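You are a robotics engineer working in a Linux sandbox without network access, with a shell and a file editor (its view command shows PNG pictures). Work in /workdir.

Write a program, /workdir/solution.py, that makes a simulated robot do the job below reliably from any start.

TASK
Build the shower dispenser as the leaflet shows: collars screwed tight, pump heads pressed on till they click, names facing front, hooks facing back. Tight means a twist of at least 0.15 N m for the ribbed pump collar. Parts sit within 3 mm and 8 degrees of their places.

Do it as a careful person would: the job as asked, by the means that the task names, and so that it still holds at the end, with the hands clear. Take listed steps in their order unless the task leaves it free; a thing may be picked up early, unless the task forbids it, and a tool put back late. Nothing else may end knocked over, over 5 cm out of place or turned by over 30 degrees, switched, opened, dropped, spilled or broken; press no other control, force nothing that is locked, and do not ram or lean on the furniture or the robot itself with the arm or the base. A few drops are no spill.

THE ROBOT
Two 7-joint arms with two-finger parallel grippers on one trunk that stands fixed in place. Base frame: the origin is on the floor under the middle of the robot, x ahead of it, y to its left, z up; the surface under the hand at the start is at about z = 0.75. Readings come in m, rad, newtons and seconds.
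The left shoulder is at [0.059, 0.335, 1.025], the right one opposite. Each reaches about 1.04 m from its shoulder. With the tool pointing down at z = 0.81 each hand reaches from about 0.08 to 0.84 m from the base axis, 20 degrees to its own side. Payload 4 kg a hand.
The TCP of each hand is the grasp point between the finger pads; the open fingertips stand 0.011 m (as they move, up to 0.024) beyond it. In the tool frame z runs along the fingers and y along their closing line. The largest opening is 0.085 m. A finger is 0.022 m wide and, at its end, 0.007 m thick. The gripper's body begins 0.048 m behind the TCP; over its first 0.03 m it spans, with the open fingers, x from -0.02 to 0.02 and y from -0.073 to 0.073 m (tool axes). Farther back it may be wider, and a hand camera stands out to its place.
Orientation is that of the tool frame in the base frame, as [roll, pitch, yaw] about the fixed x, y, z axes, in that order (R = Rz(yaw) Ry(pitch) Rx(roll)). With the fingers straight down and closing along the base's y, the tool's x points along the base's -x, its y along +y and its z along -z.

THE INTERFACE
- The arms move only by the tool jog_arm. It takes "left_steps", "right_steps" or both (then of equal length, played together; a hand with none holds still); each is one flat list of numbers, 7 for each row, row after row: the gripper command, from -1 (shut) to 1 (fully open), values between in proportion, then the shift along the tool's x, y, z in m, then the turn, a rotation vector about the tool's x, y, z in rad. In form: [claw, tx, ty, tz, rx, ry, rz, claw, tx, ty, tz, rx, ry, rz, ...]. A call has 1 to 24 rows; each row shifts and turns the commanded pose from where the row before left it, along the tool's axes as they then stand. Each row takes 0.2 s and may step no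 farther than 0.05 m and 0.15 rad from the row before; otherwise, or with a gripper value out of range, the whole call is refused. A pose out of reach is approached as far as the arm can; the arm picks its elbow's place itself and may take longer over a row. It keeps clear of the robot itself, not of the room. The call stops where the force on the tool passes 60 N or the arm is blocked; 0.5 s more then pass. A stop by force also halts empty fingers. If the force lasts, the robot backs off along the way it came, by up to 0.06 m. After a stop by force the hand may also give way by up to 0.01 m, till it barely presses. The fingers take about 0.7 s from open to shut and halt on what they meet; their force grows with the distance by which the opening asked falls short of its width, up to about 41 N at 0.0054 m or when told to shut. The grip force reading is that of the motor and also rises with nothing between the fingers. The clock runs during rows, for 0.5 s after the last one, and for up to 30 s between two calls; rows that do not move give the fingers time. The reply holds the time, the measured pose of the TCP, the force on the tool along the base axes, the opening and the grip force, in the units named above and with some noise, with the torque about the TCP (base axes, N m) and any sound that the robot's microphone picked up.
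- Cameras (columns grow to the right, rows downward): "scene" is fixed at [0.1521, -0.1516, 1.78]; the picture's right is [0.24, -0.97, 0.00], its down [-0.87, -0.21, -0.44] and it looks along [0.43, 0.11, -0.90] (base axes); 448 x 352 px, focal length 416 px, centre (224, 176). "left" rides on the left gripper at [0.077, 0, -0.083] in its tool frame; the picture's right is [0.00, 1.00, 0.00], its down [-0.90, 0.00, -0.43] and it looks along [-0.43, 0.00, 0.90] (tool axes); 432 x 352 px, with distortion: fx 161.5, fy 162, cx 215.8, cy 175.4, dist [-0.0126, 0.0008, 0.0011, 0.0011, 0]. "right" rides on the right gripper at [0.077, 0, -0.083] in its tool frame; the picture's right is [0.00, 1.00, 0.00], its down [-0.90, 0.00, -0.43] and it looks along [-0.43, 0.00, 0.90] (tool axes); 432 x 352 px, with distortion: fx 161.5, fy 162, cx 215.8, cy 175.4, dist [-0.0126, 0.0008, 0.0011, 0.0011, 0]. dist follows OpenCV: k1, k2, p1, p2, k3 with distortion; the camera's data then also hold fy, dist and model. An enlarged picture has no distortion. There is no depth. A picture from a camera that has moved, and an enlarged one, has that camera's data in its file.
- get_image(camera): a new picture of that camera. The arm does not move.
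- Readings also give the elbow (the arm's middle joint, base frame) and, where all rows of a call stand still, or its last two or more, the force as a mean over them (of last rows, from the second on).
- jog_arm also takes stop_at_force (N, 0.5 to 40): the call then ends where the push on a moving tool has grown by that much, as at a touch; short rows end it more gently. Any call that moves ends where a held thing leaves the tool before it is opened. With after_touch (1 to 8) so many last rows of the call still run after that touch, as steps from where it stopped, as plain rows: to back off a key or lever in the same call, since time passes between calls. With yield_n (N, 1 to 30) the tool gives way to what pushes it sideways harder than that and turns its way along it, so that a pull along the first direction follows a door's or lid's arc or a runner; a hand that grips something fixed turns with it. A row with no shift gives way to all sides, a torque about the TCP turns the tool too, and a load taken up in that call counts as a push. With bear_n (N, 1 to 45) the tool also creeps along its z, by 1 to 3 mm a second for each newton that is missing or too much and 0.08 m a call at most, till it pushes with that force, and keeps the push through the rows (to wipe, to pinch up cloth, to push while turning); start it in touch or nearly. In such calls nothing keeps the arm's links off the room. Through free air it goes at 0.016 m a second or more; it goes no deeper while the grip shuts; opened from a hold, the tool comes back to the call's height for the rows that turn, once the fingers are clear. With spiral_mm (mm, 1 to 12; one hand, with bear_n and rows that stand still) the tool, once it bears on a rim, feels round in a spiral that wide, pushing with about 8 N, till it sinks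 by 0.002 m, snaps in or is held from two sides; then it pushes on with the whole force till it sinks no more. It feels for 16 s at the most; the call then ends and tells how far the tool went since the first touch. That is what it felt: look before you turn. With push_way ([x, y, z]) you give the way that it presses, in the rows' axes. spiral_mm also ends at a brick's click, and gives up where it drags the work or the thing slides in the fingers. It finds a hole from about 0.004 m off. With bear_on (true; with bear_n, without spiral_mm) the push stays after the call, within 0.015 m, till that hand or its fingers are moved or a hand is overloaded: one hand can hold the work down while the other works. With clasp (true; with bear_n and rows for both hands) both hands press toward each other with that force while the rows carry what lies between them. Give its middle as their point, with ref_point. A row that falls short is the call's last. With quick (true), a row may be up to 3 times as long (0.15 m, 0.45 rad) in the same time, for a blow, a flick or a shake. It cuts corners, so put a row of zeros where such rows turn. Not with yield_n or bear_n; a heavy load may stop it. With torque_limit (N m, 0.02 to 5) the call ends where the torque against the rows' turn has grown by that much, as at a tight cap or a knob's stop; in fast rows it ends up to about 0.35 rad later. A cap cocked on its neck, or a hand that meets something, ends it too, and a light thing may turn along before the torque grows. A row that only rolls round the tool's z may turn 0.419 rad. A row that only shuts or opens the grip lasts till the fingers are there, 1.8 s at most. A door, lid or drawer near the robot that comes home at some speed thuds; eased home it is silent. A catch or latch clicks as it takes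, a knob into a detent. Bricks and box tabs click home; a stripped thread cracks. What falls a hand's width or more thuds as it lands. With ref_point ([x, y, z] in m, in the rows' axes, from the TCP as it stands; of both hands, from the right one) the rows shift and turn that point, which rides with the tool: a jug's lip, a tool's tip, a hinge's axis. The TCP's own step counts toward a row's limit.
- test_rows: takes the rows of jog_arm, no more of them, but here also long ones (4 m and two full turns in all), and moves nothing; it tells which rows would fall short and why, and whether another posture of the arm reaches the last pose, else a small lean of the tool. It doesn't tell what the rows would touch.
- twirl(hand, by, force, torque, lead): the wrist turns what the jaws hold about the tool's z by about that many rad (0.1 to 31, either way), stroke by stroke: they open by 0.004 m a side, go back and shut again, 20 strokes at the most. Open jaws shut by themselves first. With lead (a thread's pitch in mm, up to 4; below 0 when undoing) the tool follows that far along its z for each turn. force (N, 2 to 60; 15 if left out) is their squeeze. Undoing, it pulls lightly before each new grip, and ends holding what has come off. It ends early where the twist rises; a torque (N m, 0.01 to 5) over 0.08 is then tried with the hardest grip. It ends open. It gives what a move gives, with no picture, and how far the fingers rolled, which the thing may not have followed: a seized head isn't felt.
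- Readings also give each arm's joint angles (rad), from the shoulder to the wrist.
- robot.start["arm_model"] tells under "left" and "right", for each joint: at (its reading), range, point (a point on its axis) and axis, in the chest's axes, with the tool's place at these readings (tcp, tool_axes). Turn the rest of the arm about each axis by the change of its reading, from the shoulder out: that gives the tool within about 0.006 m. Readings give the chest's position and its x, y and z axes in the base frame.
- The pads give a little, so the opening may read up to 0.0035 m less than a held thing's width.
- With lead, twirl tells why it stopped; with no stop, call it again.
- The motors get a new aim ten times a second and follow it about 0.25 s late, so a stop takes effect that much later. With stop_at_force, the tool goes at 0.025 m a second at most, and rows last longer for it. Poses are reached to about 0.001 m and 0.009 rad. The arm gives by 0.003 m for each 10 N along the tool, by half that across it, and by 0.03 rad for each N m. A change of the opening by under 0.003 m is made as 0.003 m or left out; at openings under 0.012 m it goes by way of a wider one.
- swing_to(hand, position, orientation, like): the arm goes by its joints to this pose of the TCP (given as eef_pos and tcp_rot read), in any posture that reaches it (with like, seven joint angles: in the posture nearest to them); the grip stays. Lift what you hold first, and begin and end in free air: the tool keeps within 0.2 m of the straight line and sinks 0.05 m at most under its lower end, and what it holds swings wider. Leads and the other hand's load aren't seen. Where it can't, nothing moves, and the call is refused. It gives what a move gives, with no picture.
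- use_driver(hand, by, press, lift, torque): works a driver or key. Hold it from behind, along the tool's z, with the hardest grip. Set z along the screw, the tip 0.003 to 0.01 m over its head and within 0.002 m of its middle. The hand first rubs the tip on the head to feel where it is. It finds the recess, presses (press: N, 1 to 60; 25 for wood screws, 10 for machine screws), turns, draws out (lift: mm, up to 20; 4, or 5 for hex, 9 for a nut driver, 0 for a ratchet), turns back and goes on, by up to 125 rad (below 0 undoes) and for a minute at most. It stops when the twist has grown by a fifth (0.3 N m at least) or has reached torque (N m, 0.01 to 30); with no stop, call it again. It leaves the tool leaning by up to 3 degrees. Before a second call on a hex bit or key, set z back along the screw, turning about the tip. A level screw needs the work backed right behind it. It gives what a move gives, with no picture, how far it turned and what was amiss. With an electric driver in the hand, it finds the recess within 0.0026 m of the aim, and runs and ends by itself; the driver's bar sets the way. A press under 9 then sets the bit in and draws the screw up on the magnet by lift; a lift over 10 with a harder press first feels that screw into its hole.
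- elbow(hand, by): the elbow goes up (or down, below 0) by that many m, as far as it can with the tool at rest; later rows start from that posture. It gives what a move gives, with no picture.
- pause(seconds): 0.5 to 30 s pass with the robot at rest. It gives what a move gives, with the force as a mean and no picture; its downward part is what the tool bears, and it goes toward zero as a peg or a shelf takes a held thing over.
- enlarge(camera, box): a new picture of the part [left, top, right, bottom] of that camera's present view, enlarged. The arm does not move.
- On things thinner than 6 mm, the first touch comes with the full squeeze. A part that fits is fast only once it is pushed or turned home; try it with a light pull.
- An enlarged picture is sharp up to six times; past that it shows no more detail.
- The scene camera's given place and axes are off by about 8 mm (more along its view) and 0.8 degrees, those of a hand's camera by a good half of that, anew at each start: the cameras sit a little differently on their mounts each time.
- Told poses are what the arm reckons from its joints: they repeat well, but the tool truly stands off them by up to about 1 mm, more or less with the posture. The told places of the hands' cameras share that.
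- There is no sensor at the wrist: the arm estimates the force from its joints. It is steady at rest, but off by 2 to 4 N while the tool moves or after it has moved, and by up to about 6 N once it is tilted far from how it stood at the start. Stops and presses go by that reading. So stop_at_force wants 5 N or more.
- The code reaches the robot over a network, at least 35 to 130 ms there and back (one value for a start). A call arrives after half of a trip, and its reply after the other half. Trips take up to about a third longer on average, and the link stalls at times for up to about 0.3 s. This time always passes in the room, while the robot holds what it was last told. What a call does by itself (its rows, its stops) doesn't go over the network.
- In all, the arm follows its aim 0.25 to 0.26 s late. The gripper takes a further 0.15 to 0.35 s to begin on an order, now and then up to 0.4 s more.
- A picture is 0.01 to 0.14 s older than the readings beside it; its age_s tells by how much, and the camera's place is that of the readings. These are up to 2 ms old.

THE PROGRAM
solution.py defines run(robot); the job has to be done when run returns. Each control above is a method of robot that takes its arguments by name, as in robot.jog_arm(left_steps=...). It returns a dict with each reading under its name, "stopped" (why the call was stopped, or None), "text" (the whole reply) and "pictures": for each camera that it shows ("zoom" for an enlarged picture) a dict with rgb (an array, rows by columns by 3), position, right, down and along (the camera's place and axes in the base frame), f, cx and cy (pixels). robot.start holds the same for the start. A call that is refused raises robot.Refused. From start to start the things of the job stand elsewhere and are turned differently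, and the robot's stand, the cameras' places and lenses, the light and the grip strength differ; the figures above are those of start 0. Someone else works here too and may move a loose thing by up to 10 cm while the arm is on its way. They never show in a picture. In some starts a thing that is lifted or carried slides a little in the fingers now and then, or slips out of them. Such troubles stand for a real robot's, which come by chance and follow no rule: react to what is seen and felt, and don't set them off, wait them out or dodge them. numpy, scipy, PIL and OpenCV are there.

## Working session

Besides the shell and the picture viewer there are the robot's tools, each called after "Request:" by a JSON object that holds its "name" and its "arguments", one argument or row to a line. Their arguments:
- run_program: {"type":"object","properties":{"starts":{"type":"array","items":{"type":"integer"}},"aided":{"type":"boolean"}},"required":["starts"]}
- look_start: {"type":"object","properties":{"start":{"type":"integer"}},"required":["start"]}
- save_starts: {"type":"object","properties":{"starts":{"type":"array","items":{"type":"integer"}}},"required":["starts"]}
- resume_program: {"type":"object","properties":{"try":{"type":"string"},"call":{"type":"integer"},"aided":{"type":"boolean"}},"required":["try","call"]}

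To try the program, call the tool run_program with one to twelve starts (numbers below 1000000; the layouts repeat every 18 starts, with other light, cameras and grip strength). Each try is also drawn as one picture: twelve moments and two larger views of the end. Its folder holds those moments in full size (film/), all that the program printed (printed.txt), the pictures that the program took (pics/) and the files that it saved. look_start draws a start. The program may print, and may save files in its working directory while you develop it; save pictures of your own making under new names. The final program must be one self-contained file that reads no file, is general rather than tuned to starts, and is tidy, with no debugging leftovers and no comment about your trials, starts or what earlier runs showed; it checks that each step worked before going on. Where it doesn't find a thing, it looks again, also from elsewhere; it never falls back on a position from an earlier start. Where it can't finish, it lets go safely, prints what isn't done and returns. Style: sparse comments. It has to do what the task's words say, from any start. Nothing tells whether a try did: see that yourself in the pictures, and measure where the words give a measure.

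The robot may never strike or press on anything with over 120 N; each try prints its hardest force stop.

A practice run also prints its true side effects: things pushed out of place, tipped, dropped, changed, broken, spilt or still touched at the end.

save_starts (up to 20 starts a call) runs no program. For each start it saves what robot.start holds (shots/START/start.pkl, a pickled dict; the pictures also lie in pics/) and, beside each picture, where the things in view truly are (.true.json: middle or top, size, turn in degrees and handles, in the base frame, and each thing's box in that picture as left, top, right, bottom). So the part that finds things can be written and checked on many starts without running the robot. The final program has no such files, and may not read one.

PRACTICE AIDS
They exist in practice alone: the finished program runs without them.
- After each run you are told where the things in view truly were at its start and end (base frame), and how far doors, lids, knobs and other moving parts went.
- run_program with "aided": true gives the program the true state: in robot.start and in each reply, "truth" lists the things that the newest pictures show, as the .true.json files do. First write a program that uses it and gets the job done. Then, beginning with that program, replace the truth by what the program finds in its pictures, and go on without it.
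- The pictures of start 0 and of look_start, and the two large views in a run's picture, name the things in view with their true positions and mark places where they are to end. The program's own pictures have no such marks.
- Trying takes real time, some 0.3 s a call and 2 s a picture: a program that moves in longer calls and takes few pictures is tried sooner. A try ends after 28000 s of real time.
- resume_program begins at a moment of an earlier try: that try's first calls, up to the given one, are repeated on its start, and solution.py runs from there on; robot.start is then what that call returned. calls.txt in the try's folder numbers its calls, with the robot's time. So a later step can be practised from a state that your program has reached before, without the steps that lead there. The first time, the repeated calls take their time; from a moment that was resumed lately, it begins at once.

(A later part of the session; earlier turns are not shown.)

```bash
cd /workdir && cat src/d_hand.py
```

```text
class Link:
    """The robot and its newest readings."""

    def __init__(self, robot):
        self.robot, self.readings, self.heard = robot, robot.start, ""

    def do(self, control, **arguments):
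        self.readings = getattr(self.robot, control)(**arguments)
        self.heard += str(self.readings.get("heard", ""))
        return self.readings


class Hand:
    CAMERA = frame([0.077, 0, -0.083], np.array([[0, -0.903, -0.430], [1, 0, 0], [0, -0.430, 0.903]]))
    WRIST, REACH = 0.3095, 0.734  # from the tool back to the wrist, and from the shoulder to the wrist

    def __init__(self, link, name):
        self.link, self.name, self.side = link, name, 1 if name == "left" else -1
        self.shoulder, self.mount = np.array([0.06, 0.33 * self.side, 1.025]), np.zeros(6)
        self.aim, self.claw = self.pose, 1.0
        self.base = None

    def reading(self, key):
        return self.link.readings[f"{self.name}_{key}"]

    @property
    def pose(self):
        axes = Rotation.from_euler("xyz", self.reading("tcp_rot")).as_matrix()
        return frame(self.reading("eef_pos"), axes)

    @property
    def opening(self):
        return self.reading("opening")

    def attitude(self, pose):
        """The tool's lean from straight down, and its yaw counted within the wrist's range."""
        lean = swing(-Z, pose[:3, 2])
        return turn_vector(lean), self.side * 2.35 + wrap(heading(lean.T @ pose[:3, :3] @ DOWN) - self.side * 2.35)

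    def least_yaw(self, place):
        """How far the hand must be turned outward at a place for its last joint to stay in range."""
        x, y, _ = place - self.shoulder
        return np.arctan2(self.side * y, x) - 0.24

    def within_reach(self, pose, spare=0.0):
        """The pose, drawn toward the shoulder on its level if the arm is too short for it."""
        arm = pose[:3, 3] - self.WRIST * pose[:3, 2] - self.shoulder
        share = np.sqrt(max(0, (self.REACH - spare) ** 2 - arm[2] ** 2)) / np.hypot(*arm[:2])
        return shifted(pose, arm * [1, 1, 0] * min(0, share - 1))

    def suits(self, pose):
        """Whether the arm and the wrist can take up the pose."""
        lean, yaw = self.attitude(pose)
        least, spare = self.least_yaw(pose[:3, 3]), 0.6 * max(0, np.linalg.norm(lean) - 0.2)
        outward, above = unit((pose[:3, 3] - self.shoulder) * [1, 1, 0]), shifted(pose, 0.06 * Z)
        return (least + spare < self.side * yaw < min(least, 0) + 5.3 - spare and np.linalg.norm(lean) < 58 * DEG
                and pose[:3, 2] @ outward > -0.45 and np.array_equal(self.within_reach(above, 0.01), above))

    def easy(self, place):
        return downward(place, self.side * max(0, self.least_yaw(place) + 0.3))

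    def send(self, poses, **options):
        """Plays the poses as rows. True if the arm was stopped on the way."""
        for first in range(0, len(poses), 24):
            batch, rows, start = poses[first:first + 24], [], self.aim
            for pose in batch:
                step = inverse(self.aim) @ pose
                rows += [self.claw, *step[:3, 3], *turn_vector(step[:3, :3])]
                self.aim = pose
            if self.link.do("jog_arm", **{f"{self.name}_steps": [float(v) for v in rows]}, **options)["stopped"]:
                way = unit(self.aim[:3, 3] - start[:3, 3])
                on_line = shifted(start, way * (way @ (self.pose[:3, 3] - start[:3, 3])))
                self.aim = on_line if self.near(on_line) else self.pose
                return True
        return False

    def near(self, pose, slack=1.0):
        off = inverse(self.pose) @ pose
        return (np.linalg.norm(off[:3, 3]) < 1.8 * MM * slack
                and np.linalg.norm(turn_vector(off[:3, :3])) < 0.016 * slack)

    def path(self, targets, step):
        poses, start = [], self.aim
        lean, yaw = self.attitude(start)
        wrist = self.side * (2.5 - self.reading("joint angles")[6])
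        yaw = wrist + wrap(yaw - wrist)
        for target in targets:
            new_lean, new_yaw = self.attitude(target)
            way = target[:3, 3] - start[:3, 3]
            angle = np.linalg.norm(new_lean - lean) + abs(new_yaw - yaw)
            n = int(max(1, np.ceil(np.linalg.norm(way) / step), np.ceil(angle / 0.135)))
            for t in np.arange(1, n + 1) / n:
                axes = turn(lean + t * (new_lean - lean)) @ turn(Z * (yaw + t * (new_yaw - yaw))) @ DOWN
                poses.append(frame(start[:3, 3] + t * way, axes))
            start, lean, yaw = target, new_lean, new_yaw
        return poses

    def go(self, *targets, step=0.04):
        """Moves through free air to the last target and comes to rest there."""
        targets = [self.within_reach(target) for target in targets]
        for _ in range(4):
            if self.send(self.path(targets, step) + [targets[-1]] * 2):
                raise Trouble(f"the {self.name} arm met something")
            if not self.near(self.aim):
                self.send([self.aim] * 4)
            if self.near(self.aim):
                return
            self.aim, targets = self.pose, targets[-1:]
        if not self.near(targets[-1], 3):
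            raise Trouble(f"the {self.name} arm can't reach its place")

    def trim(self, point, place, ways=(1, 1, 0)):
        """Brings a point fixed to the tool to a place. The arm ignores steps much under a millimetre."""
        for tolerance in (0.5 * MM, 1.1 * MM):
            error = (place - apply(self.pose, point)) * ways
            if np.linalg.norm(error) > tolerance:
                self.send([shifted(self.aim, error)] * 2)

    def feel(self, by, force=6, step=2 * MM):
        """Moves till a touch. True if there was one."""
        return self.send(self.path([shifted(self.aim, by)], step), stop_at_force=force)

    def grip(self, opening):
        self.claw = float(np.clip(opening / 0.0425 - 1, -1, 1))
        self.send([self.aim])

    def sight_pads(self):
        """Corrects the camera's mount sideways by where the shut pads appear."""
        view = self.look(apply(self.pose, PADS.cloud))
        view.fingers = Shape()
        pose = fit(PADS, view.tool, [view], [0.5 * MM, 2 * MM, 0.5 * MM, 0, 0, 0], view.tool[:3, :3], 2 * MM)
        if support(PADS, pose, [view]) > 0.4:
            self.mount[0] -= (inverse(view.tool) @ pose)[1, 3]

    def look(self, points, border=8 * MM):
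        """An enlarged picture that takes in the points."""
        points = np.reshape(points, (-1, 3))
        camera = self.pose @ self.CAMERA @ frame(self.mount[:3], turn(self.mount[3:]))
        local = apply(inverse(camera), points)
        depth = np.maximum(local[:, 2:], 0.02)
        size, f = np.array([432, 352]), 161.5
        low = np.clip(((local[:, :2] - border) / depth).min(0) * f + size / 2, 0, size)
        high = np.clip(((local[:, :2] + border) / depth).max(0) * f + size / 2, 0, size)
        half = size * np.clip(((high - low) / size).max(), 1 / 6, 0.9) / 2
        middle = np.clip((low + high) / 2, half, size - half)
        box = [int(round(v)) for v in (*(middle - half), *(middle + half))]
        picture = self.link.robot.enlarge(camera=self.name, box=box)["pictures"]["zoom"]
        return View(picture, self.mount, self.pose, self.opening)
```

```bash
cd /workdir && sed -n 1,330p src/e_job.py
```

```text
def corners(centre, half):
    return np.asarray(centre) + np.array(list(itertools.product((-1, 1), repeat=3))) * half


def gripper_points(opening):
    boxes = np.array(gripper_boxes(opening) + [(40, 100, -45, 45, -125, -68)]) * MM
    return np.vstack([list(itertools.product(*(np.linspace(a, b, 5) for a, b in box.reshape(3, 2)))) for box in boxes])


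class Job:
    def __init__(self, robot):
        self.link = Link(robot)
        self.left, self.right = Hand(self.link, "left"), Hand(self.link, "right")
        self.parts, self.holders, self.site = [], [], None

    # Getting about

    def level(self, hand):
        return hand.base[2, 3] - BASE_HEIGHT

    def obstacles(self, hand, but=None):
        things = [(p.kind.shape, p.pose) for p in self.parts if p is not but and p.pose is not None]
        return things + self.holders + [(BASE, hand.base), (SHEET, self.site @ SHEET_IN_BASE)]

    def clearance(self, hand, points, but=None):
        return min(shape.gap(apply(inverse(at), points)).min() for shape, at in self.obstacles(hand, but))

    def travel(self, hand, target, load=()):
        """Up, across and down, over whatever stands near the way. load: the held part's points in the tool frame."""
        start, end = hand.aim[:3, 3], target[:3, 3]
        way = (end - start)[:2]
        points = np.vstack([np.reshape(load, (-1, 3)), gripper_points(hand.opening)])
        hang = max(-(points @ pose[2, :3]).min() for pose in hand.path([target], 1) + [hand.aim])
        top = hand.base[2, 3] + (0.1 if not len(load) else 0.06)
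        for part in self.parts:
            if part.pose is not None:
                offset = part.middle[:2] - start[:2]
                t = np.clip(offset @ way / max(way @ way, 1e-9), 0, 1)
                if np.linalg.norm(offset - t * way) < 0.13:
                    top = max(top, part.cloud[:, 2].max())
        height = max(top + 0.018 + hang, min(start[2], end[2]))
        up = shifted(hand.aim, Z * max(0, height - start[2]))
        over = shifted(target, Z * max(0, height - end[2]))
        stops = [up, over, target]
        if np.linalg.norm(turn_vector(up[:3, :3].T @ over[:3, :3])) > 0.6:
            stops[1:1] = [shifted(pose, X * min(0, hand.base[0, 3] + 0.14 - pose[0, 3])) for pose in (up, over)]
        hand.go(*(hand.within_reach(stop, 8 * MM) for stop in stops), step=0.025 if len(load) else 0.04)

    def park(self, hand):
        self.travel(hand, hand.easy(self.site[:3, 3] + [-0.06, hand.side * 0.33, 0.22]))

    # Finding the base, the order and the parts

    def find_base(self):
        hands = (self.left, self.right)
        level = 0.76
        for attempt in range(3):
            views = [hand.look(corners([0.56, hand.pose[1, 3] - hand.side * 0.18, level], [0.15, 0.3, 0]))
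                     for hand in hands]
            guesses = candidates(BASE, Rest(34), level, views, (0.36, -0.4), (0.76, 0.4), grid=5 * MM,
                                 yaws=np.arange(-30, 31, 3) * DEG, tile=0.2)
            for _, pose in guesses[:6]:
                poses = [fit(BASE, pose, [view], [0.01, 0.01, 0.01, 0.02, 0.02, 0.05], reach=8 * MM) for view in views]
                if max(support(BASE, pose, [view]) for pose, view in zip(poses, views)) > 0.5:
                    self.left.base, self.right.base = (frame(p[:3, 3], turn(Z * heading(p))) for p in poses)
                    self.site = self.left.base
                    return
            for hand in hands:
                hand.go(downward([0.52 + 0.06 * attempt, hand.side * 0.2, 1.05]))
        raise Trouble("the base isn't found")

    def calibrate(self, hand):
        """Finds the base and the camera's mount together, from round the base and a touch on its top."""
        views, seen = [], []
        yaw = heading(hand.base)
        for place, twist in (((0.02, 0, 0.11), HALF), ((0.02, 0, 0.11), QUARTER), ((0.02, 0, 0.11), 0),
                             ((0.07, -0.06, 0.06), 0), ((0.07, 0.06, 0.06), 0)):
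            target = downward(apply(hand.base, place), yaw + hand.side * twist)
            hand.go(hand.within_reach(target, 0.015)) if twist < HALF else self.travel(hand, target)
            view = hand.look(apply(hand.base, BASE.cloud))
            steps = np.arange(-16, 17, 2) * MM
            shifts = np.array(list(itertools.product(steps, steps, (-8 * MM, -4 * MM, 0, 4 * MM, 8 * MM))))
            scores = match(BASE, [hand.base], shifts, [view], 1.5 * MM, points_used=300)
            pose = fit(BASE, shifted(hand.base, shifts[scores.argmax()]), [view], [5 * MM] * 3 + [0.02] * 3,
                       reach=4 * MM)
            if support(BASE, pose, [view]) > 0.45:
                views.append(view)
                seen.append(apply(inverse(view.camera) @ pose, BASE.cloud[::10]))
        if len(views) < 3:
            raise Trouble("the base isn't seen well enough")

        def misfit(x):
            wanted = apply(frame(x[6:9], turn(Z * x[9])), BASE.cloud[::10])
            gaps = [apply(v.told @ frame(x[:3], turn(x[3:6])), p) - wanted for v, p in zip(views, seen)]
            return np.r_[np.ravel(gaps) / MM, x[:3] / (4 * MM), x[3:6] / 0.01]

        x = least_squares(misfit, np.r_[hand.mount, hand.base[:3, 3], yaw], x_scale=MM).x
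        hand.mount[:], hand.base = x[:6], frame(x[6:9], turn(Z * x[9]))
        hand.grip(0)
        hand.go(*(downward(apply(hand.base, [-0.012, 0.11 * hand.side, z]), yaw) for z in (0.065, 0.045)))
        if not hand.feel(-0.045 * Z, 5):
            raise Trouble("the base isn't felt")
        rise = hand.pose[2, 3] - finger_reach(0) + 0.2 * MM - hand.base[2, 3]
        hand.go(shifted(hand.aim, 0.06 * Z))
        hand.mount[:3] += rise * views[0].told[2, :3]
        hand.base = fit(BASE, shifted(hand.base, rise * Z), views, [2 * MM, 2 * MM, 0, 0, 0, 0.01], reach=2 * MM,
                        mount_spread=[2 * MM] * 3 + [0.01] * 3)
        if support(BASE, hand.base, views) < 0.45:
            raise Trouble("the camera can't be calibrated")
        hand.sight_pads()
        self.site = hand.base

    def check_base(self, hand, load=()):
        """The base stands loose on the mat, so it is looked at afresh before each part goes on."""
        view = hand.look(apply(hand.base, BASE.cloud), 15 * MM)
        others = [*load, *((p.kind.shape, p.pose) for p in self.parts if p.seated)]
        spread = [2 * MM, 2 * MM, 0, 0, 0, 0.02]
        pose = fit(BASE, hand.base, [view], spread, others=others)
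        quality = support(BASE, pose, [view], others=others)
        if quality < 0.5:
            steps = np.arange(-30, 31, 2) * MM
            shifts = np.array(list(itertools.product(steps, steps, [0])))
            poses = [hand.base @ frame(axes=turn(Z * a)) for a in np.arange(-15, 16) * DEG]
            scores = match(BASE, poses, shifts, [view], 1.5 * MM, others=others, points_used=150)
            i, k = np.unravel_index(scores.argmax(), scores.shape)
            moved = fit(BASE, shifted(poses[i], shifts[k]), [view], spread, others=others)
            if support(BASE, moved, [view], others=others) > quality + 0.05:
                pose, quality = moved, support(BASE, moved, [view], others=others)
        if quality > 0.3:
            hand.base = pose
        for part in self.parts:
            if part.seated:
                part.pose = hand.base @ part.in_base
        return quality

    def read_leaflet(self, hand):
        """The colours from left to right, by the largest drawing that shows the three side by side."""
        for aside, height in ((-0.06, 0.15), (0.04, 0.18), (-0.14, 0.2)):
            lean = turn(Z * heading(hand.base)) @ turn(-0.5 * Y) @ DOWN
            self.travel(hand, frame(apply(hand.base, [0.06, aside, height]), lean))
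            view = hand.look(apply(hand.base, corners([0.21, 0, 0], [0.03, 0.22, 0.04])))
            blobs = []
            for colour in COLOURS:
                mask = np.uint8(view.tint(colour, 0.65 * COLOURS[colour][2]))
                _, _, stats, centres = cv2.connectedComponentsWithStats(mask)
                blobs.append([(colour, c, max(s[2:4])) for s, c in zip(stats[1:], centres[1:]) if s[4] > 30])
            rows = []
            for three in itertools.product(*blobs):
                names, centres, sizes = zip(*sorted(three, key=lambda blob: -blob[1][0]))
                size, (first, second) = np.mean(sizes), np.diff(centres, axis=0)
                if (np.ptp(sizes) < 0.3 * size and np.linalg.norm(first - second) < 0.3 * size
                        and size < -first[0] < 2 * size and abs(first[1]) < 0.5 * size):
                    rows.append((size, names))
            if rows:
                return max(rows)[1]
        raise Trouble("the leaflet can't be read")

    def overview(self, hand, low, high, height):
        """Pictures from above that show each place in a stretch of the table from several sides."""
        views, level = [], self.level(hand)
        low, high = np.asarray(low), np.asarray(high)
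        count = np.maximum(2, np.round((high - low) / 0.15)).astype(int)
        hand.grip(0.085)
        for i, k in itertools.product(*map(range, count)):
            x, y = low + (high - low) * (np.array([i, count[1] - 1 - k if i % 2 else k]) + 0.5) / count
            self.travel(hand, hand.easy(np.array([min(x + 0.03, self.site[0, 3] + 0.16), y, level + height])))
            views.append(hand.look(corners([x, y, level], [0.13, 0.16, 0]), 0))
        return views

    def survey(self, hand, height=0.2, inner=0.11):
        """Finds afresh the loose parts on the hand's side of the base."""
        x, y = self.site[:2, 3]
        ends = sorted((y + hand.side * inner, y + hand.side * 0.57))
        low, high = (x - 0.19, ends[0]), (x + 0.27, ends[1])
        views = self.overview(hand, low, high, height)
        level, wanted = self.level(hand), self.wanted[hand]
        self.parts = [p for p in self.parts if p.seated or p.kind not in [kind for kind, _, _ in wanted]]
        for kind, colour, count in wanted:
            count -= sum(p.kind is kind and p.colour == colour for p in self.parts)
            if count:
                others = [thing for thing in self.obstacles(hand) if not any(thing is h for h in self.holders)]
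                found = spot(kind, level, views, low, high, colour, others)
                self.parts += [part for part in found[:count] if part.quality > 0.35]

    # Picking up and setting down

    def grasp_for(self, hand, part, pose, slant):
        """The room round the best grasp of that slant on the part in that pose, and the tool's pose for it."""
        kind, options = part.kind, []
        points = gripper_points(kind.width + 12 * MM)
        points = np.vstack([points, points - 0.02 * Z])
        wish = QUARTER if kind is BOTTLES else max(0, hand.least_yaw(pose[:3, 3]) + 0.2)
        floor = apply(pose, kind.shape.cloud)[:, 2].min()
        for grasp in kind.grasps.get(slant, ()):
            tool = pose @ grasp
            if hand.suits(tool) and apply(tool, points)[:, 2].min() > floor + MM:
                room = self.clearance(hand, apply(tool, points), part)
                awkward = abs(hand.side * hand.attitude(tool)[1] - wish) - 3 * tool[2, 0]
                options.append((min(room, 6 * MM) - awkward * MM, room, tool))
        return max(options, key=lambda option: option[0])[1:] if options else (-1, None)

    def look_closely(self, hand, part):
        level = self.level(hand)
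        view = hand.look(part.cloud[part.cloud[:, 2] > level + part.rest.hidden], 12 * MM)
        tries = [refined(part.kind, part.rest, level, shifted(part.pose, shift * 3 * MM), [view], part.colour)
                 for shift in (0 * X, X, -X, Y, -Y)]
        best = max(tries, key=lambda again: again.quality)
        if best.quality < 0.42:
            raise Lost(f"the {part} isn't where it was")
        part.pose, part.quality = best.pose, best.quality

    def pick(self, hand, part, slant=0):
        """Takes the part and returns its pose in the tool frame."""
        kind = part.kind
        _, grasp = self.grasp_for(hand, part, part.pose, slant)
        in_part = inverse(part.pose) @ grasp
        back = (grasp[2, 3] - part.cloud[:, 2].max() - 0.04) / grasp[2, 2] * -grasp[:3, 2]
        hand.grip(kind.width + 12 * MM)
        self.travel(hand, shifted(grasp, back))
        self.look_closely(hand, part)
        grasp = part.pose @ in_part
        hand.go(shifted(grasp, back - 8 * MM * unit(back)))
        try:
            if hand.feel(grasp[:3, 3] - hand.aim[:3, 3], step=5 * MM):
                raise Lost(f"something is in the way to the {part}")
            hand.trim(np.zeros(3), grasp[:3, 3], (1, 1, 0.6))
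            hand.grip(0)
            if abs(hand.opening - kind.width) > 3.5 * MM:
                raise Lost(f"the {part} isn't gripped")
        except Lost:
            hand.grip(kind.width + 12 * MM)
            hand.go(shifted(hand.aim, back))
            raise
        hold = inverse(hand.pose) @ part.pose
        hold[1, 3] -= apply(hold, in_part[:3, 3])[1]
        way = Z
        if part.rest.holder:
            way = part.pose[:3, 2]
            self.holders.append((part.rest.holder, frame([*part.pose[:2, 3], self.level(hand)],
                                                         turn(Z * heading(part.pose)))))
        part.pose = None
        hand.go(shifted(hand.aim, max(0.012, part.rest.hidden + 0.008) * way), step=8 * MM)
        hold, view = self.look_in_hand(hand, part, hold)
        if kind is PLATES and name_side(view.tool @ hold, view) > 0:
            hold = hold @ frame(axes=turn(Z * HALF))
        return hold

    def check_grip(self, hand, part):
        if hand.opening < part.kind.width - 3.5 * MM:
            raise Lost(f"the {part} has slipped out")

    def look_in_hand(self, hand, part, hold, also=()):
        """The held part's pose in the tool frame now, and the picture."""
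        self.check_grip(hand, part)
        cloud = apply(hand.pose @ hold, part.kind.shape.cloud)
        view = hand.look(np.vstack([cloud, cloud - 6 * MM * Z, np.reshape(also, (-1, 3))]))
        hold, part.quality = held_pose(part.kind, hold, view)
        return hold, view

    def free_place(self, hand, part, hold, rest, then):
        """Where to set the held part down so that it can be taken again with the slant `then`."""
        kind, level, options = part.kind, self.level(hand), []
        points = gripper_points(kind.width + 12 * MM)
        turns = [frame(axes=turn(Z * a)) for a in np.arange(0, WHOLE, kind.period or QUARTER / 3)]
        for x, y in itertools.product(np.arange(-0.08, 0.13, 0.04), np.arange(0.2, 0.37, 0.04)):
            place = self.site[:3, 3] * [1, 1, 0] + [x, hand.side * y, level + rest.height]
            if self.clearance(hand, (place + 5 * MM * Z)[None], part) < 0.025:
                continue
            for yaw, twist in itertools.product(np.arange(0, WHOLE, 30 * DEG), turns if then else turns[:1]):
                axes = turn(Z * yaw) @ rest.axes
                pose = frame(place - axes @ kind.shape.middle * [1, 1, 0], axes) @ twist
                tool = pose @ inverse(hold)
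                if hand.suits(tool) and apply(tool, points)[:, 2].min() > level + MM:
                    room = min(self.clearance(hand, apply(tool, points), part),
                               self.clearance(hand, apply(pose, kind.shape.cloud), part) - 5 * MM)
                    options.append((min(room, 0.03) + 0.02 * tool[0, 2], room, pose))
        for _, room, pose in sorted(options, key=lambda option: -option[0]):
            if room > 4 * MM and self.grasp_for(hand, part, pose, then)[0] > 4 * MM:
                return pose
        raise Trouble(f"there is no room to set the {part} down")

    def set_down(self, hand, part, hold, rest, then=0):
        pose, cloud = self.free_place(hand, part, hold, rest, then), part.kind.shape.cloud
        self.travel(hand, shifted(pose @ inverse(hold), 0.022 * Z), apply(hold, cloud))
        hold, _ = self.look_in_hand(hand, part, hold)
        hand.go(shifted(pose @ inverse(hold), 6 * MM * Z))
        hand.feel(-0.02 * Z, 5, 1.5 * MM)
        hand.grip(part.kind.width + 12 * MM)
        part.pose, part.rest = shifted(pose, ((hand.pose @ hold)[:3, 3] - pose[:3, 3]) * [1, 1, 0]), rest
        hand.go(hand.aim @ frame(-0.07 * Z), step=0.015)

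    def make_ready(self, hand, part):
        """Stands the part up, or moves a bottle out of the way, till it can be taken from its top."""
        kind = part.kind
        for _ in range(4):
            room, grasp = self.grasp_for(hand, part, part.pose, 0)
            if room > 2 * MM:
                return
            bottles = [p for p in self.parts if p.kind is BOTTLES and p is not part and not p.seated
                       and np.linalg.norm(p.middle - part.middle) < 0.13]
            if self.grasp_for(hand, part, part.pose, 40)[0] > 2 * MM:
                self.set_down(hand, part, self.pick(hand, part, 40), kind.rests[0])
            elif grasp is None and self.grasp_for(hand, part, part.pose, 90)[0] > 2 * MM:
                self.set_down(hand, part, self.pick(hand, part, 90), kind.rests[2], 40)
            elif bottles:
                other = min(bottles, key=lambda p: np.linalg.norm(p.middle - part.middle))
                if self.grasp_for(hand, other, other.pose, 0)[0] < 0:
                    break
                self.set_down(hand, other, self.pick(hand, other), BOTTLES.rests[0])
        if self.grasp_for(hand, part, part.pose, 0)[0] < -2 * MM:
            raise Trouble(f"the {part} can't be got at")

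    # Fitting

    def below(self, kind, column):
        """The part that this one goes on."""
        if kind in STACK[1:]:
            under = STACK[STACK.index(kind) - 1]
            return next((p for p in self.parts if p.seated and p.kind is under and p.column == column), None)

    def seat_for(self, hand, kind, column):
        seat = hand.base @ frame(kind.seat + Y * column * (113 if kind is HOOKS else PITCH) * MM)
        below = self.below(kind, column)
        if below:
            seat[:2, 3] = apply(below.pose, Z * below.kind.shape.cloud[:, 2].max())[:2]
        return seat

    def tool_for(self, hand, kind, hold, seat):
```

```bash
cd /workdir && sed -n 331,900p src/e_job.py
```

```text
        """The tool's pose that brings the held part to its seat, turned as suits the wrist."""
        wish = hand.side * QUARTER if kind is BOTTLES else 0
        poses = [seat @ frame(axes=turn(Z * twist)) @ inverse(hold)
                 for twist in np.arange(0, WHOLE, kind.period or DEG)]
        return min(poses, key=lambda pose: abs(hand.attitude(pose)[1] - wish))

    def aim_at(self, hand, part, hold, column):
        """Looks at the held part and at what it goes on in one picture. Returns the hold and the seat."""
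        load = [(part.kind.shape, hand.pose @ hold)]
        self.check_base(hand, load)
        below = self.below(part.kind, column)
        if below is None:
            return self.look_in_hand(hand, part, hold)[0], self.seat_for(hand, part.kind, column)
        floor = below.pose[2, 3] + (72 * MM if below.kind is BOTTLES else below.kind.hidden)
        hold, view = self.look_in_hand(hand, part, hold, below.cloud[below.cloud[:, 2] > floor])
        pose = fit(below.kind.shape, below.pose, [view], [MM, MM, 0, 0, 0, 0], reach=2 * MM, floor=floor, others=load)
        if support(below.kind.shape, pose, [view], floor, load) > 0.35:
            below.pose, below.in_base = pose, inverse(hand.base) @ pose
        return hold, self.seat_for(hand, part.kind, column)

    def height_over(self, hand, hold, seat):
        return (hand.pose @ hold)[2, 3] - seat[2, 3]

    def lower_in(self, hand, part, hold, seat):
        """Lowers the held part to its seat, trying round about where it meets a rim."""
        rings = [(0, 1), (0.8, 6), (1.6, 8), (2.4, 10)]
        offsets = [r * MM * turn(Z * WHOLE * (k + i / 2) / n)[:, 0] for i, (r, n) in enumerate(rings) for k in range(n)]
        for count, offset in enumerate(offsets):
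            hand.trim(hold[:3, 3], seat[:3, 3] + offset)
            hand.feel(-Z * (self.height_over(hand, hold, seat) + 4 * MM))
            if self.height_over(hand, hold, seat) > part.kind.inside and count % 6 == 0:
                hold, _ = self.look_in_hand(hand, part, hold)
            self.check_grip(hand, part)
            if self.height_over(hand, hold, seat) < part.kind.inside and self.push_home(hand, part, hold, seat):
                return
            hand.send([shifted(hand.aim, Z * max(2.5 * MM, part.kind.entry - self.height_over(hand, hold, seat)))] * 3)
        raise Trouble(f"the {part} doesn't go in")

    def push_home(self, hand, part, hold, seat):
        """Pushes the held part the rest of the way. True if it gets there."""
        forces = {PUMPS: (30, 40), HEADS: (30, 40), SEALS: (), COLLARS: ()}.get(part.kind, (15,))
        for force in forces:
            if part.kind is not PUMPS and self.height_over(hand, hold, seat) < 2 * MM:
                return True
            hand.feel(-Z * (self.height_over(hand, hold, seat) + 0.03), force, 3 * MM)
            if self.height_over(hand, hold, seat) < 2 * MM:
                return True
        return not forces

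    def twist(self, hand, step, rows, torque):
        """Turns the held collar, bearing on it so that the base stays put. True if the torque stopped it."""
        hand.aim = hand.pose
        stopped = hand.send([hand.aim @ frame(axes=turn(Z * step * k)) for k in range(rows)],
                            bear_n=12, torque_limit=torque)
        hand.aim = hand.pose
        return stopped

    def tighten(self, hand):
        """Turns on in small steps while the twist grows. The reading holds about 0.15 N m of the wrist's friction."""
        for count in range(9):
            self.twist(hand, 0.025, 4, 0.7)
            torque = hand.reading("ft_torque")[2]
            if torque > 0.46 or count >= 3 and torque < 0.24:
                break
        return torque > 0.36

    def screw(self, hand, part, hold, seat):
        for _ in range(30):
            room = hand.reading("joint angles")[6] + 2.1
            if room < 0.5:
                hand.grip(COLLARS.width + 10 * MM)
                hand.go(downward(hand.pose[:3, 3]))
                hand.grip(0)
                self.check_grip(hand, part)
            elif self.twist(hand, 0.18, min(24, int(room / 0.18) + 1), 0.26) and self.tighten(hand):
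                return
        raise Trouble("the collar doesn't get tight")

    def press(self, hand, part, seat, force):
        """Presses on the part with the shut fingertips. Returns how far it then stands proud."""
        top = apply(seat, Z * part.kind.shape.cloud[:, 2].max()) + finger_reach(0) * Z
        hand.grip(0)
        hand.go(frame(top + 0.012 * Z, turn(Z * hand.attitude(hand.aim)[1]) @ DOWN))
        hand.feel(-0.035 * Z, force)
        proud = hand.pose[2, 3] - top[2]
        hand.go(shifted(hand.aim, 0.025 * Z))
        return proud

    def inspect(self, hand, part, seat):
        """Whether the part is seen in its seat."""
        kind = part.kind
        floor = seat[2, 3] + kind.hidden
        cloud = apply(seat, kind.shape.cloud)
        view = hand.look(cloud[cloud[:, 2] > floor])
        spread = [MM, MM, 0.2 * MM, 0.005, 0.02 if kind is HOOKS else 0.002, 0.03 if kind.period else 0]
        leans = [seat @ frame(axes=turn(Y * a * DEG)) for a in ((0, 1.5, 3) if kind is HOOKS else (0,))]
        poses = [fit(kind.shape, pose, [view], spread, floor=floor, pivot=seat[:3, 3]) for pose in leans]
        part.quality, pose = max(((support(kind.shape, p, [view], floor), p) for p in poses), key=lambda e: e[0])
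        if part.quality < 0.4 or np.linalg.norm(pose[:3, 3] - seat[:3, 3]) > 2.5 * MM:
            return False
        part.pose, part.in_base = pose, inverse(hand.base) @ pose
        return True

    def put(self, hand, part, hold, column):
        kind = part.kind
        tool = self.tool_for(hand, kind, hold, self.seat_for(hand, kind, column))
        self.travel(hand, shifted(tool, (kind.entry + 0.028) * Z), apply(hold, kind.shape.cloud))
        hold, seat = self.aim_at(hand, part, hold, column)
        hand.go(shifted(self.tool_for(hand, kind, hold, seat), (kind.entry + 6 * MM) * Z), step=0.012)
        self.link.heard = ""
        self.lower_in(hand, part, hold, seat)
        if kind is COLLARS:
            self.screw(hand, part, hold, seat)
        hand.grip(kind.width + 8 * MM)
        part.pose, part.column, part.in_base = seat, column, inverse(hand.base) @ seat
        hand.go(shifted(hand.aim, Z * (part.cloud[:, 2].max() + 0.045 - hand.aim[2, 3])), step=0.015)
        seen = self.inspect(hand, part, seat)
        if kind is COLLARS or seen and kind is not SEALS and (kind is not HEADS or "snap" in self.link.heard):
            return
        proud = self.press(hand, part, seat, 40 if kind in (PUMPS, HEADS) else 20)
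        if proud < -2 * MM:
            part.pose = part.column = part.in_base = None
            raise Lost(f"the {part} isn't in its seat")
        if proud > 2 * MM:
            raise Trouble(f"the {part} stands proud of its seat")

    def mount_part(self, hand, kind, column, colour=None):
        for attempt in range(5):
            loose = [p for p in self.parts if p.kind is kind and p.colour == colour and not p.seated]
            try:
                if not loose:
                    raise Lost(f"no {kind.name} is found")
                part = max(loose, key=lambda p: p.middle[1] * -hand.side)
                self.make_ready(hand, part)
                self.put(hand, part, self.pick(hand, part), column)
                return
            except Lost as lost:
                if attempt == 4:
                    raise
                print(f"Looking again, as {lost}.")
                self.parts = [p for p in self.parts if p.pose is not None]
                self.survey(hand, 0.2 + 0.015 * (attempt + 1))

    def build(self):
        left, right = self.left, self.right
        self.find_base()
        self.park(left)
        self.calibrate(right)
        order = self.read_leaflet(right)
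        self.wanted = {
            right: [(PUMPS, None, 3), (HOOKS, None, 2), (COLLARS, None, 3), (HEADS, None, 3)],
            left: [(kind, colour, 1) for kind in (BOTTLES, PLATES) for colour in order] + [(SEALS, None, 3)]}
        self.survey(right)
        self.park(right)
        self.calibrate(left)
        self.survey(left)
        for kind in (PLATES, BOTTLES):
            for column in (-1, 0, 1):
                self.mount_part(left, kind, column, order[1 - column])
        for column in (-1, 0, 1):
            self.mount_part(left, SEALS, column)
        self.park(left)
        for kind in (PUMPS, COLLARS, HEADS):
            for column in (1, 0, -1):
                self.mount_part(right, kind, column)
        for column in (1, -1):
            self.mount_part(right, HOOKS, column)
        self.park(right)


def run(robot):
    try:
        Job(robot).build()
    except Trouble as trouble:
        print("Not done:", trouble)
```

```bash
cd /workdir && cat dev/tail.py dev/lib.py dev/log.sh dev/first.sh dev/show.py dev/sub.py dev/build.py; ls runs/016_start39
```

```text
# ---- dev logging ----
import pickle as _pk, time as _tm
np.set_printoptions(precision=1, suppress=True, linewidth=200)
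_LOG = {'views': [], 'fits': [], 'truth': [], 'calls': []}; _S = {'calls': 0, 'depth': 0, 'last': None}
_NAMES = {id(v): k for k, v in list(globals().items()) if isinstance(v, Shape)}
def _d(T):
    if T is None: return 'None'
    return '[%.1f %.1f %.1f|%.1f %.1f %.1f]' % (*(T[:3, 3] * 1000), *(Rotation.from_matrix(T[:3, :3]).as_euler('xyz') / DEG))
def _f(x):
    if isinstance(x, Part): return f'{x}{_d(x.pose)}q{x.quality:.2f}'
    if isinstance(x, Hand): return x.name[0]
    if isinstance(x, Kind): return x.name
    if isinstance(x, np.ndarray): return _d(x) if x.shape == (4, 4) else (str(x * 1000) if x.size < 7 else '..')
    if isinstance(x, (list, tuple)): return '(' + ' '.join(_f(v) for v in x[:5]) + ')'
    if isinstance(x, float): return '%.4f' % x
    if isinstance(x, (View, Rest, Shape)): return type(x).__name__[0]
    return str(x)
_OUT = open('log.txt', 'w')
def _say(*a): _OUT.write('%d/%d ' % (_S['calls'], len(_LOG['views'])) + ' ' * _S['depth'] + ' '.join(map(str, a)) + '\n'); _OUT.flush()
_init = View.__init__
def _vinit(self, picture, mount, tool, opening):
    _init(self, picture, mount, tool, opening); self.n = len(_LOG['views'])
    _LOG['views'].append(dict(pic={k: v for k, v in picture.items() if k != 'rgb'}, mount=mount, tool=tool, opening=opening))
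View.__init__ = _vinit
_sup = support
def support(shape, pose, views, floor=-np.inf, others=()):
    q = _sup(shape, pose, views, floor, others)
    _LOG['fits'].append(dict(shape=_NAMES.get(id(shape)), pose=pose, views=[v.n for v in views], floor=floor, q=q)); return q
_spot = spot
def spot(kind, *a, **k):
    t = _tm.process_time(); r = _spot(kind, *a, **k); _say('spot %.1fs' % (_tm.process_time() - t), _f(r[:5])); return r
class _Rob:
    def __init__(s, r): s.r = r; s.start = r.start; s.Refused = r.Refused
    def __getattr__(s, n):
        def call(**k):
            rep = getattr(s.r, n)(**k); _S['calls'] += 1
            if n == 'enlarge':
                _LOG['truth'].append(rep.get('truth'))
            h = k.get('hand') or ('left' if 'left_steps' in k else 'right')
            extra = [l[:200] for l in rep['text'].split('\n') if not l.startswith(('left_', 'right_', 'chest', 'clock', 'left joints', 'right joints', 'truth', 'stops so far'))] if n != 'enlarge' else []
            if 'torque_limit' in k: extra = ['STOP' if rep['stopped'] else '', 'T%.2f yaw%.0f' % (rep[h + '_ft_torque'][2], rep[h + '_tcp_rot'][2] / DEG)] + extra[1 if rep['stopped'] else 0:]
            _LOG['calls'].append({q: rep.get(q) for q in [h + w for w in ('_eef_pos', '_tcp_rot', '_opening', '_contact_force', '_joint angles', '_grip_force')] + ['clock', 'stopped']})
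            if extra or 'stop_at_force' in k and k['stop_at_force'] > 10:
                _say('>', n, k.get('stop_at_force', ''), np.array(rep[h + '_eef_pos']) * 1000, 'w%.1f' % (rep[h + '_opening'] * 1000), 'F', rep[h + '_contact_force'], ['touch' if 'changed by as much' in l else l for l in extra])
            return rep
        return call
def _wrap(cls, name, before=False):
    fn = getattr(cls, name, None)
    if fn is None: return
    def w(self, *a, **k):
        if before: _say('*' + name, *map(_f, a), 't=%.0f' % self.link.readings.get('clock', 0))
        _S['depth'] += 1
        try: r = fn(self, *a, **k)
        except Trouble as e:
            _say('!!', name, e, 'w%.1f' % (a[0].opening * 1000)); raise
        finally: _S['depth'] -= 1
        if not before: _say(name, *map(_f, a), '->', _f(r))
        if name in ('look_in_hand', 'inspect', 'look_closely') and _LOG['truth'] and _LOG['truth'][-1]:
            _p = a[0].pose @ r[0] if name == 'look_in_hand' else a[1].pose
            _m = apply(_p, a[1].kind.shape.middle); _t = _LOG['truth'][-1]
            _t = _t['things'] if isinstance(_t, dict) else _t
            _t = min(_t, key=lambda t: np.linalg.norm(t['centre'] - _m))
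            _say('   true-est', _t['name'], (_t['centre'] - _m) * 1000, 'yaw', _t['yaw'], 'tilt', _t['tilt'], 'w%.1f' % (a[0].opening * 1000))
        if name == 'calibrate': _say('mount', a[0].mount * 1000, 'base', _d(a[0].base))
        if name == 'check_base': _say('   base', _d(a[0].base))
        return r
    setattr(cls, name, w)
for _n in ('calibrate', 'read_leaflet', 'look_closely', 'look_in_hand', 'inspect', 'lower_in', 'screw', 'push_home', 'check_base', 'reads_right', 'press', 'aim_at', 'free_place'): _wrap(Job, _n)
for _n in ('mount_part', 'pick', 'put', 'search', 'stand_up', 'set_aside', 'set_down', 'recover'): _wrap(Job, _n, True)
_run = run
def run(robot):
    t = _tm.time()
    try: _run(_Rob(robot))
    finally:
        _pk.dump(_LOG, open('log.pkl', 'wb')); print('real %.0f cpu %.0f' % (_tm.time() - t, _tm.process_time()))
import glob,pickle,sys
sys.path.insert(0,'/workdir/dev')
from mont import mont
for _f in sorted(glob.glob('/workdir/src/*.py')): exec(compile(open(_f).read(),_f,'exec'))
np.set_printoptions(precision=2,suppress=True,linewidth=160)
M1={'right':np.array([.06,.13,3.36,-3.67,-4.6,-6.2])/1e3,'left':np.array([-.79,1.6,-1.34,-4.11,-4.77,-5.03])/1e3}
M1['right'][:3]-=np.array([0,-.43,.903])*0.0017
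def oldview(f,h,opening=0.085):
    r=pickle.load(open(f,'rb'));p=r['pictures']['zoom']
    if 'readings' in r:
        d=r['readings'];T=frame(d[h+'_eef_pos'],Rotation.from_euler('xyz',d[h+'_tcp_rot']).as_matrix());opening=d[h+'_opening']
    else:
        A=np.c_[p['right'],p['down'],p['along']]@np.array([[0,1,0],[-.9029,0,-.4298],[-.4298,0,.9029]]);T=frame(p['position']-A@[.077,0,-.083],A)
    return View(p,M1[h],T,opening)
def draw(v,items,sc=1.5,txt='',crop=None):
    im=cv2.resize(v.rgb[...,::-1],None,fx=sc,fy=sc,interpolation=cv2.INTER_CUBIC);im=(255*(im/255.)**0.75).astype(np.uint8)
    for it in items:
        shape,pose=it[:2];kw=it[2] if len(it)>2 else {}
        P,_=v.edges_of(shape,pose,**kw)
        if len(P):
            uv=(v.project(apply(pose,P))+.5)*sc-.5
            for u in uv:cv2.circle(im,(int(round(u[0])),int(round(u[1]))),1,(255,0,255),-1)
    if crop and len(P):
        c=(uv.min(0)+uv.max(0))/2;im=cv2.getRectSubPix(im,crop,(float(c[0]),float(c[1])))
    cv2.putText(im,txt,(3,14),0,.45,(0,255,255),1)
    return im
def desc(T):
    e=Rotation.from_matrix(T[:3,:3]).as_euler('xyz')/DEG
    return '%.1f %.1f %.1f | %.1f %.1f %.1f'%(*(T[:3,3]*1000),*e)
class Run:
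    def __init__(s,d):
        s.d=(glob.glob(f'/workdir/runs/{d}')+glob.glob(f'/workdir/runs/{d}*'))[0];s.log=pickle.load(open(s.d+'/log.pkl','rb'));s.files=sorted(glob.glob(s.d+'/pics/*_zoom.png'),key=lambda f:int(f.split('/')[-1].split('_')[0]))
        s.files=s.files[len(s.files)-len(s.log['views']):]
    def view(s,n):
        r=s.log['views'][n];v=View(dict(r['pic'],rgb=cv2.imread(s.files[n])[...,::-1].copy()),r['mount'].copy(),r['tool'],r['opening']);v.n=n;return v
    def show(s,n,sc=1.0,top=1):
        F=sorted([f for f in s.log['fits'] if n in f['views']],key=lambda f:-f['q'])[:top]
        return draw(s.view(n),[(globals()[f['shape']],f['pose'],dict(floor=f['floor'])) for f in F if f['shape']],sc,f"{n} "+' '.join('%s %.2f'%(f['shape'],f['q']) for f in F[:1]))
#!/bin/bash
# log.sh RUNDIR from to : compact log
sed -n "${2:-1},${3:-9999}p" /workdir/runs/$1/log.txt | sed -e "s/name plate/plate/g; s/neck seal/seal/g; s/dispenser //g; s/jog_arm //; s/None//g; s/ -> *$//; s/-0\.0\b/0/g; s/\b0\.0\b/0/g; s/\['touch'\]//" | cut -c1-${4:-200}
#!/bin/bash
# first.sh RUN pattern before after [nth]: compact log round the nth match
n=$(grep -n -E "$2" /workdir/runs/$1/log.txt | sed -n "${5:-1}p" | cut -d: -f1)
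/workdir/dev/log.sh $1 $((n-$3>0?n-$3:1)) $((n+$4)) 500 | grep -v -e '\*put' -e 'lower_in [lr]' | sed -E 's/look_in_hand . [a-z ]+(q[0-9.]+).*->/LIH \1/; s/aim_at .*-> \(\[[^]]*\]/seat/; s/check_base.*->/check_base/; s/  +/ /g' | cut -c1-${W:-150}
# show.py RUN cols scale views... (ranges a-b allowed) -> tmp/a.png
exec(open('/workdir/dev/lib.py').read())
r=Run(sys.argv[1]);ns=[]
for a in sys.argv[4:]:
    p=list(map(int,a.split('-')));ns+=range(p[0],p[-1]+1)
cv2.imwrite('/workdir/tmp/a.png',mont([r.show(n,float(sys.argv[3])) for n in ns],int(sys.argv[2])))
def sub(p,*pairs):
    p='/workdir/'+p;s=open(p).read()
    for a,b in pairs:
        assert s.count(a)==1,(p,a,s.count(a))
        s=s.replace(a,b)
    open(p,'w').write(s)
def cut(p,a,b,new):
    "replace from the start of a up to the start of b (None = end)"
    p='/workdir/'+p;s=open(p).read();assert s.count(a)==1,(a,s.count(a));i=s.index(a);k=len(s) if b is None else s.index(b,i+1)
    open(p,'w').write(s[:i]+new+s[k:])
import glob,sys
s=''.join(open(f).read() for f in sorted(glob.glob('/workdir/src/*.py')))
if 'final' not in sys.argv: s+=open('/workdir/dev/tail.py').read()
for f in sys.argv[1:]:
    if f!='final': s+=open(f).read()
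compile(s,'s','exec');open('/workdir/solution.py','w').write(s)
calls.txt
film
film.png
log.pkl
log.txt
pics
printed.txt
solution.py
```

```bash
cd /workdir && for s in 39 40 42 43 44; do echo == $s; grep -n '!!\|Not done\|Looking again' runs/016_start$s/log.txt runs/016_start$s/printed.txt | cut -c1-200 | head -12; done
```

```text
== 39
runs/016_start39/log.txt:134:254/62    !! lower_in the green bottle doesn't go in w46.0
runs/016_start39/log.txt:135:254/62   !! put the green bottle doesn't go in w46.0
runs/016_start39/log.txt:136:254/62  !! mount_part the green bottle doesn't go in w46.0
runs/016_start39/log.txt:185:315/76   !! put the left arm met something w23.2
runs/016_start39/log.txt:186:315/76  !! mount_part the left arm met something w23.2
runs/016_start39/log.txt:191:325/77   !! pick the neck seal isn't gripped w33.6
runs/016_start39/log.txt:195:347/87    !! look_closely the neck seal isn't where it was w34.4
runs/016_start39/log.txt:196:347/87   !! pick the neck seal isn't where it was w34.4
runs/016_start39/log.txt:282:510/115    !! lower_in the pump doesn't go in w14.0
runs/016_start39/log.txt:283:510/115   !! put the pump doesn't go in w14.0
runs/016_start39/log.txt:284:510/115  !! mount_part the pump doesn't go in w14.0
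runs/016_start39/log.txt:305:534/121    !! look_closely the collar isn't where it was w43.6
== 40
runs/016_start40/log.txt:157:246/52    !! lower_in the blue bottle doesn't go in w46.1
runs/016_start40/log.txt:158:246/52   !! put the blue bottle doesn't go in w46.1
runs/016_start40/log.txt:159:246/52  !! mount_part the blue bottle doesn't go in w46.1
runs/016_start40/log.txt:198:293/63   !! pick the neck seal isn't gripped w33.9
runs/016_start40/log.txt:223:346/78   !! pick the neck seal isn't gripped w34.5
runs/016_start40/printed.txt:2:Looking again, as the neck seal isn't gripped.
runs/016_start40/printed.txt:3:Looking again, as the neck seal isn't gripped.
== 42
runs/016_start42/log.txt:152:235/72   !! pick the left arm met something w0.0
runs/016_start42/log.txt:153:235/72  !! mount_part the left arm met something w0.0
runs/016_start42/log.txt:158:245/73   !! pick the neck seal isn't gripped w33.5
runs/016_start42/log.txt:383:570/132   !! put the pump head stands proud of its seat w0.0
runs/016_start42/log.txt:384:570/132  !! mount_part the pump head stands proud of its seat w0.0
runs/016_start42/printed.txt:2:Looking again, as the neck seal isn't gripped.
== 43
runs/016_start43/log.txt:137:228/47    !! lower_in the orange name plate doesn't go in w39.9
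runs/016_start43/log.txt:138:228/47   !! put the orange name plate doesn't go in w39.9
runs/016_start43/log.txt:139:228/47  !! mount_part the orange name plate doesn't go in w39.9
== 44
runs/016_start44/log.txt:407:576/122   !! put the pump head stands proud of its seat w0.0
runs/016_start44/log.txt:408:576/122  !! mount_part the pump head stands proud of its seat w0.0
```

```bash
cd /workdir && echo 39; dev/first.sh 016_start39 '!! lower_in' 50 1 | cut -c1-170; echo; echo 39b; dev/first.sh 016_start39 'met something' 12 1
```

```text
39
160/53 inspect l blue bottle[542.9 -42.3 767.5|0.1 0 0.4]q0.71 [542.8 -42.0 767.2|0 0 0.1] -> True
160/53 true-est blue bottle [-1. -0.7 -0.2] yaw -89.0 tilt 0 w54.4
160/53 *mount_part l bottle 0 green t=304
160/53 *pick l green bottle[397.9 221.7 762.0|7.1 7.4 -34.6]q0.46 t=304
163/54 look_closely l green bottle[402.2 218.7 759.3|4.4 2.7 -38.5]q0.44
163/54 true-est green bottle [-1.7 -4.7 0.2] yaw 144.0 tilt 0 w58.4
169/55 LIH q0.32 ([0.6 0.8 61.4|179.9 -0.6 -90.1] V)
169/55 true-est green bottle [-1.6 -3.6 0. ] yaw 141.0 tilt 2 w46.0
171/56 check_base 0.6072
171/56 base [542.7 26.4 793.2|0 0 0.1]
172/57 LIH q0.33 ([0.7 0.6 61.4|179.9 -0.7 -90.1] V)
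172/57 true-est green bottle [ 0.3 -4.8 1.7] yaw 179.0 tilt 5 w46.0
172/57 seat [542.7 26.4 767.2|0 0 0.1])
175/57 > 6 [541.7 26.5 852.6] w46.0 F [-2.7, 0, 1.9] 
176/58 LIH q0.33 ([0.7 0.5 61.3|179.9 -1.1 -90.0] V)
176/58 true-est green bottle [-0.1 -4.9 1. ] yaw 180.0 tilt 5 w46.0
179/58 > 6 [543.6 26.7 854.5] w46.0 F [-0.7, -0.6, -1.1] 
182/58 > 6 [541.4 27.7 852.5] w46.0 F [-0.5, -0.2, 0.3] 
185/58 > 6 [541.2 27.2 852.5] w46.0 F [-0.3, -1.2, 0.2] 
188/58 > 6 [541.2 27.2 852.5] w46.0 F [-0.5, -0.8, 0.8] 
191/58 > 6 [541.3 25.6 852.7] w46.0 F [0.1, 1.6, 2.0] 
194/58 > 6 [543.2 26.6 854.3] w46.0 F [-0.7, 0, 0.7] 
195/59 LIH q0.32 ([0.9 0.3 61.1|179.9 -1.0 -89.9] V)
195/59 true-est green bottle [ 0.1 -3.9 1.1] yaw 180.0 tilt 5 w46.0
198/59 > 6 [543.4 28.2 854.4] w46.0 F [-1.5, -0.8, 0.6] 
201/59 > 6 [541.4 28.5 852.6] w46.0 F [0.7, 1.4, 1.5] 
204/59 > 6 [541.3 28.5 852.4] w46.0 F [0, 1.7, 0.9] 
207/59 > 6 [540.6 27. 852.5] w46.0 F [-1.7, -0.4, 1.2] 
210/59 > 6 [541.1 25.7 852.5] w46.0 F [-1.8, 1.8, 0.7] 
214/59 > 6 [542.7 24.8 854.3] w46.0 F [-0.9, -0.3, 0.7] 
215/60 LIH q0.32 ([1.0 0.5 61.1|179.9 -1.0 -89.9] V)
215/60 true-est green bottle [ 0.7 -5. 1.1] yaw 180.0 tilt 5 w46.0
218/60 > 6 [542.7 26.2 854.2] w46.0 F [-0.7, -0.1, -0.9] 
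221/60 > 6 [544.1 27.5 854.5] w46.0 F [-1.2, -1.1, 1.8] 
224/60 > 6 [543.6 29.1 854.5] w46.0 F [-0.8, 0, 1.3] 
227/60 > 6 [542.8 30.2 854. ] w46.0 F [-1.0, -1.0, -0.3] 
230/60 > 6 [541.2 28.9 852.2] w46.0 F [-0.7, 0, 1.7] 
233/60 > 6 [540.1 27.7 852.2] w46.0 F [-0.2, -0.9, 1.3] 
234/61 LIH q0.32 ([1.0 0.4 60.9|179.9 -1.2 -89.7] V)
234/61 true-est green bottle [ 0.1 -3.8 1. ] yaw 180.0 tilt 5 w46.0
237/61 > 6 [539.7 26.5 852.1] w46.0 F [0.5, 0.4, 1.0] 
240/61 > 6 [540.6 25.7 852.3] w46.0 F [-0.7, -0.3, 0.4] 
243/61 > 6 [541.8 24.6 852.6] w46.0 F [-0.1, -0.5, 1.2] 
246/61 > 6 [543.5 25.8 854.5] w46.0 F [-1.3, 2.3, 1.5] 
249/61 > 6 [543.9 27. 854.4] w46.0 F [-1.5, -2.1, 1.1] 
252/61 > 6 [545. 27.8 854.5] w46.0 F [-1.0, -0.4, 0.1] 
253/62 LIH q0.33 ([1.2 0.2 60.7|179.9 -1.2 -89.6] V)
253/62 true-est green bottle [ 0.1 -3.7 0.5] yaw 180.0 tilt 5 w46.0
254/62 !! lower_in the green bottle doesn't go in w46.0
254/62 !! put the green bottle doesn't go in w46.0

39b
297/72 *pick l seal[535.0 285.2 769.6|0 0 0]q0.74 t=486
300/73 look_closely l seal[535.4 285.5 769.5|0 0.1 0]q0.89
300/73 true-est seal [-0.4 -0.5 0.5] yaw -90.0 tilt 0 w34.0
307/74 LIH q0.88 ([-0.1 -0.2 27.9|179.8 -0.1 -179.2] V)
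307/74 true-est seal [-1.1 -0.4 1.1] yaw -77.0 tilt 0 w23.6
309/75 check_base 0.5936
309/75 base [542.9 25.6 793.2|0 0 0]
310/76 LIH q0.80 ([-0.4 -0.4 27.8|179.8 -0.1 -179.2] V)
310/76 true-est seal [-1.3 -0.2 1.4] yaw -77.0 tilt 0 w23.6
310/76 seat [542.9 25.6 846.2|0 0 0])
315/76 > [546.5 24.6 902.9] w23.2 F [-1.4, 1.3, 4.6] ['stopped in row 3 (left hand): the force on the tool passed its limit at 71 N (the readings are 
315/76 !! put the left arm met something w23.2
315/76 !! mount_part the left arm met something w23.2
```

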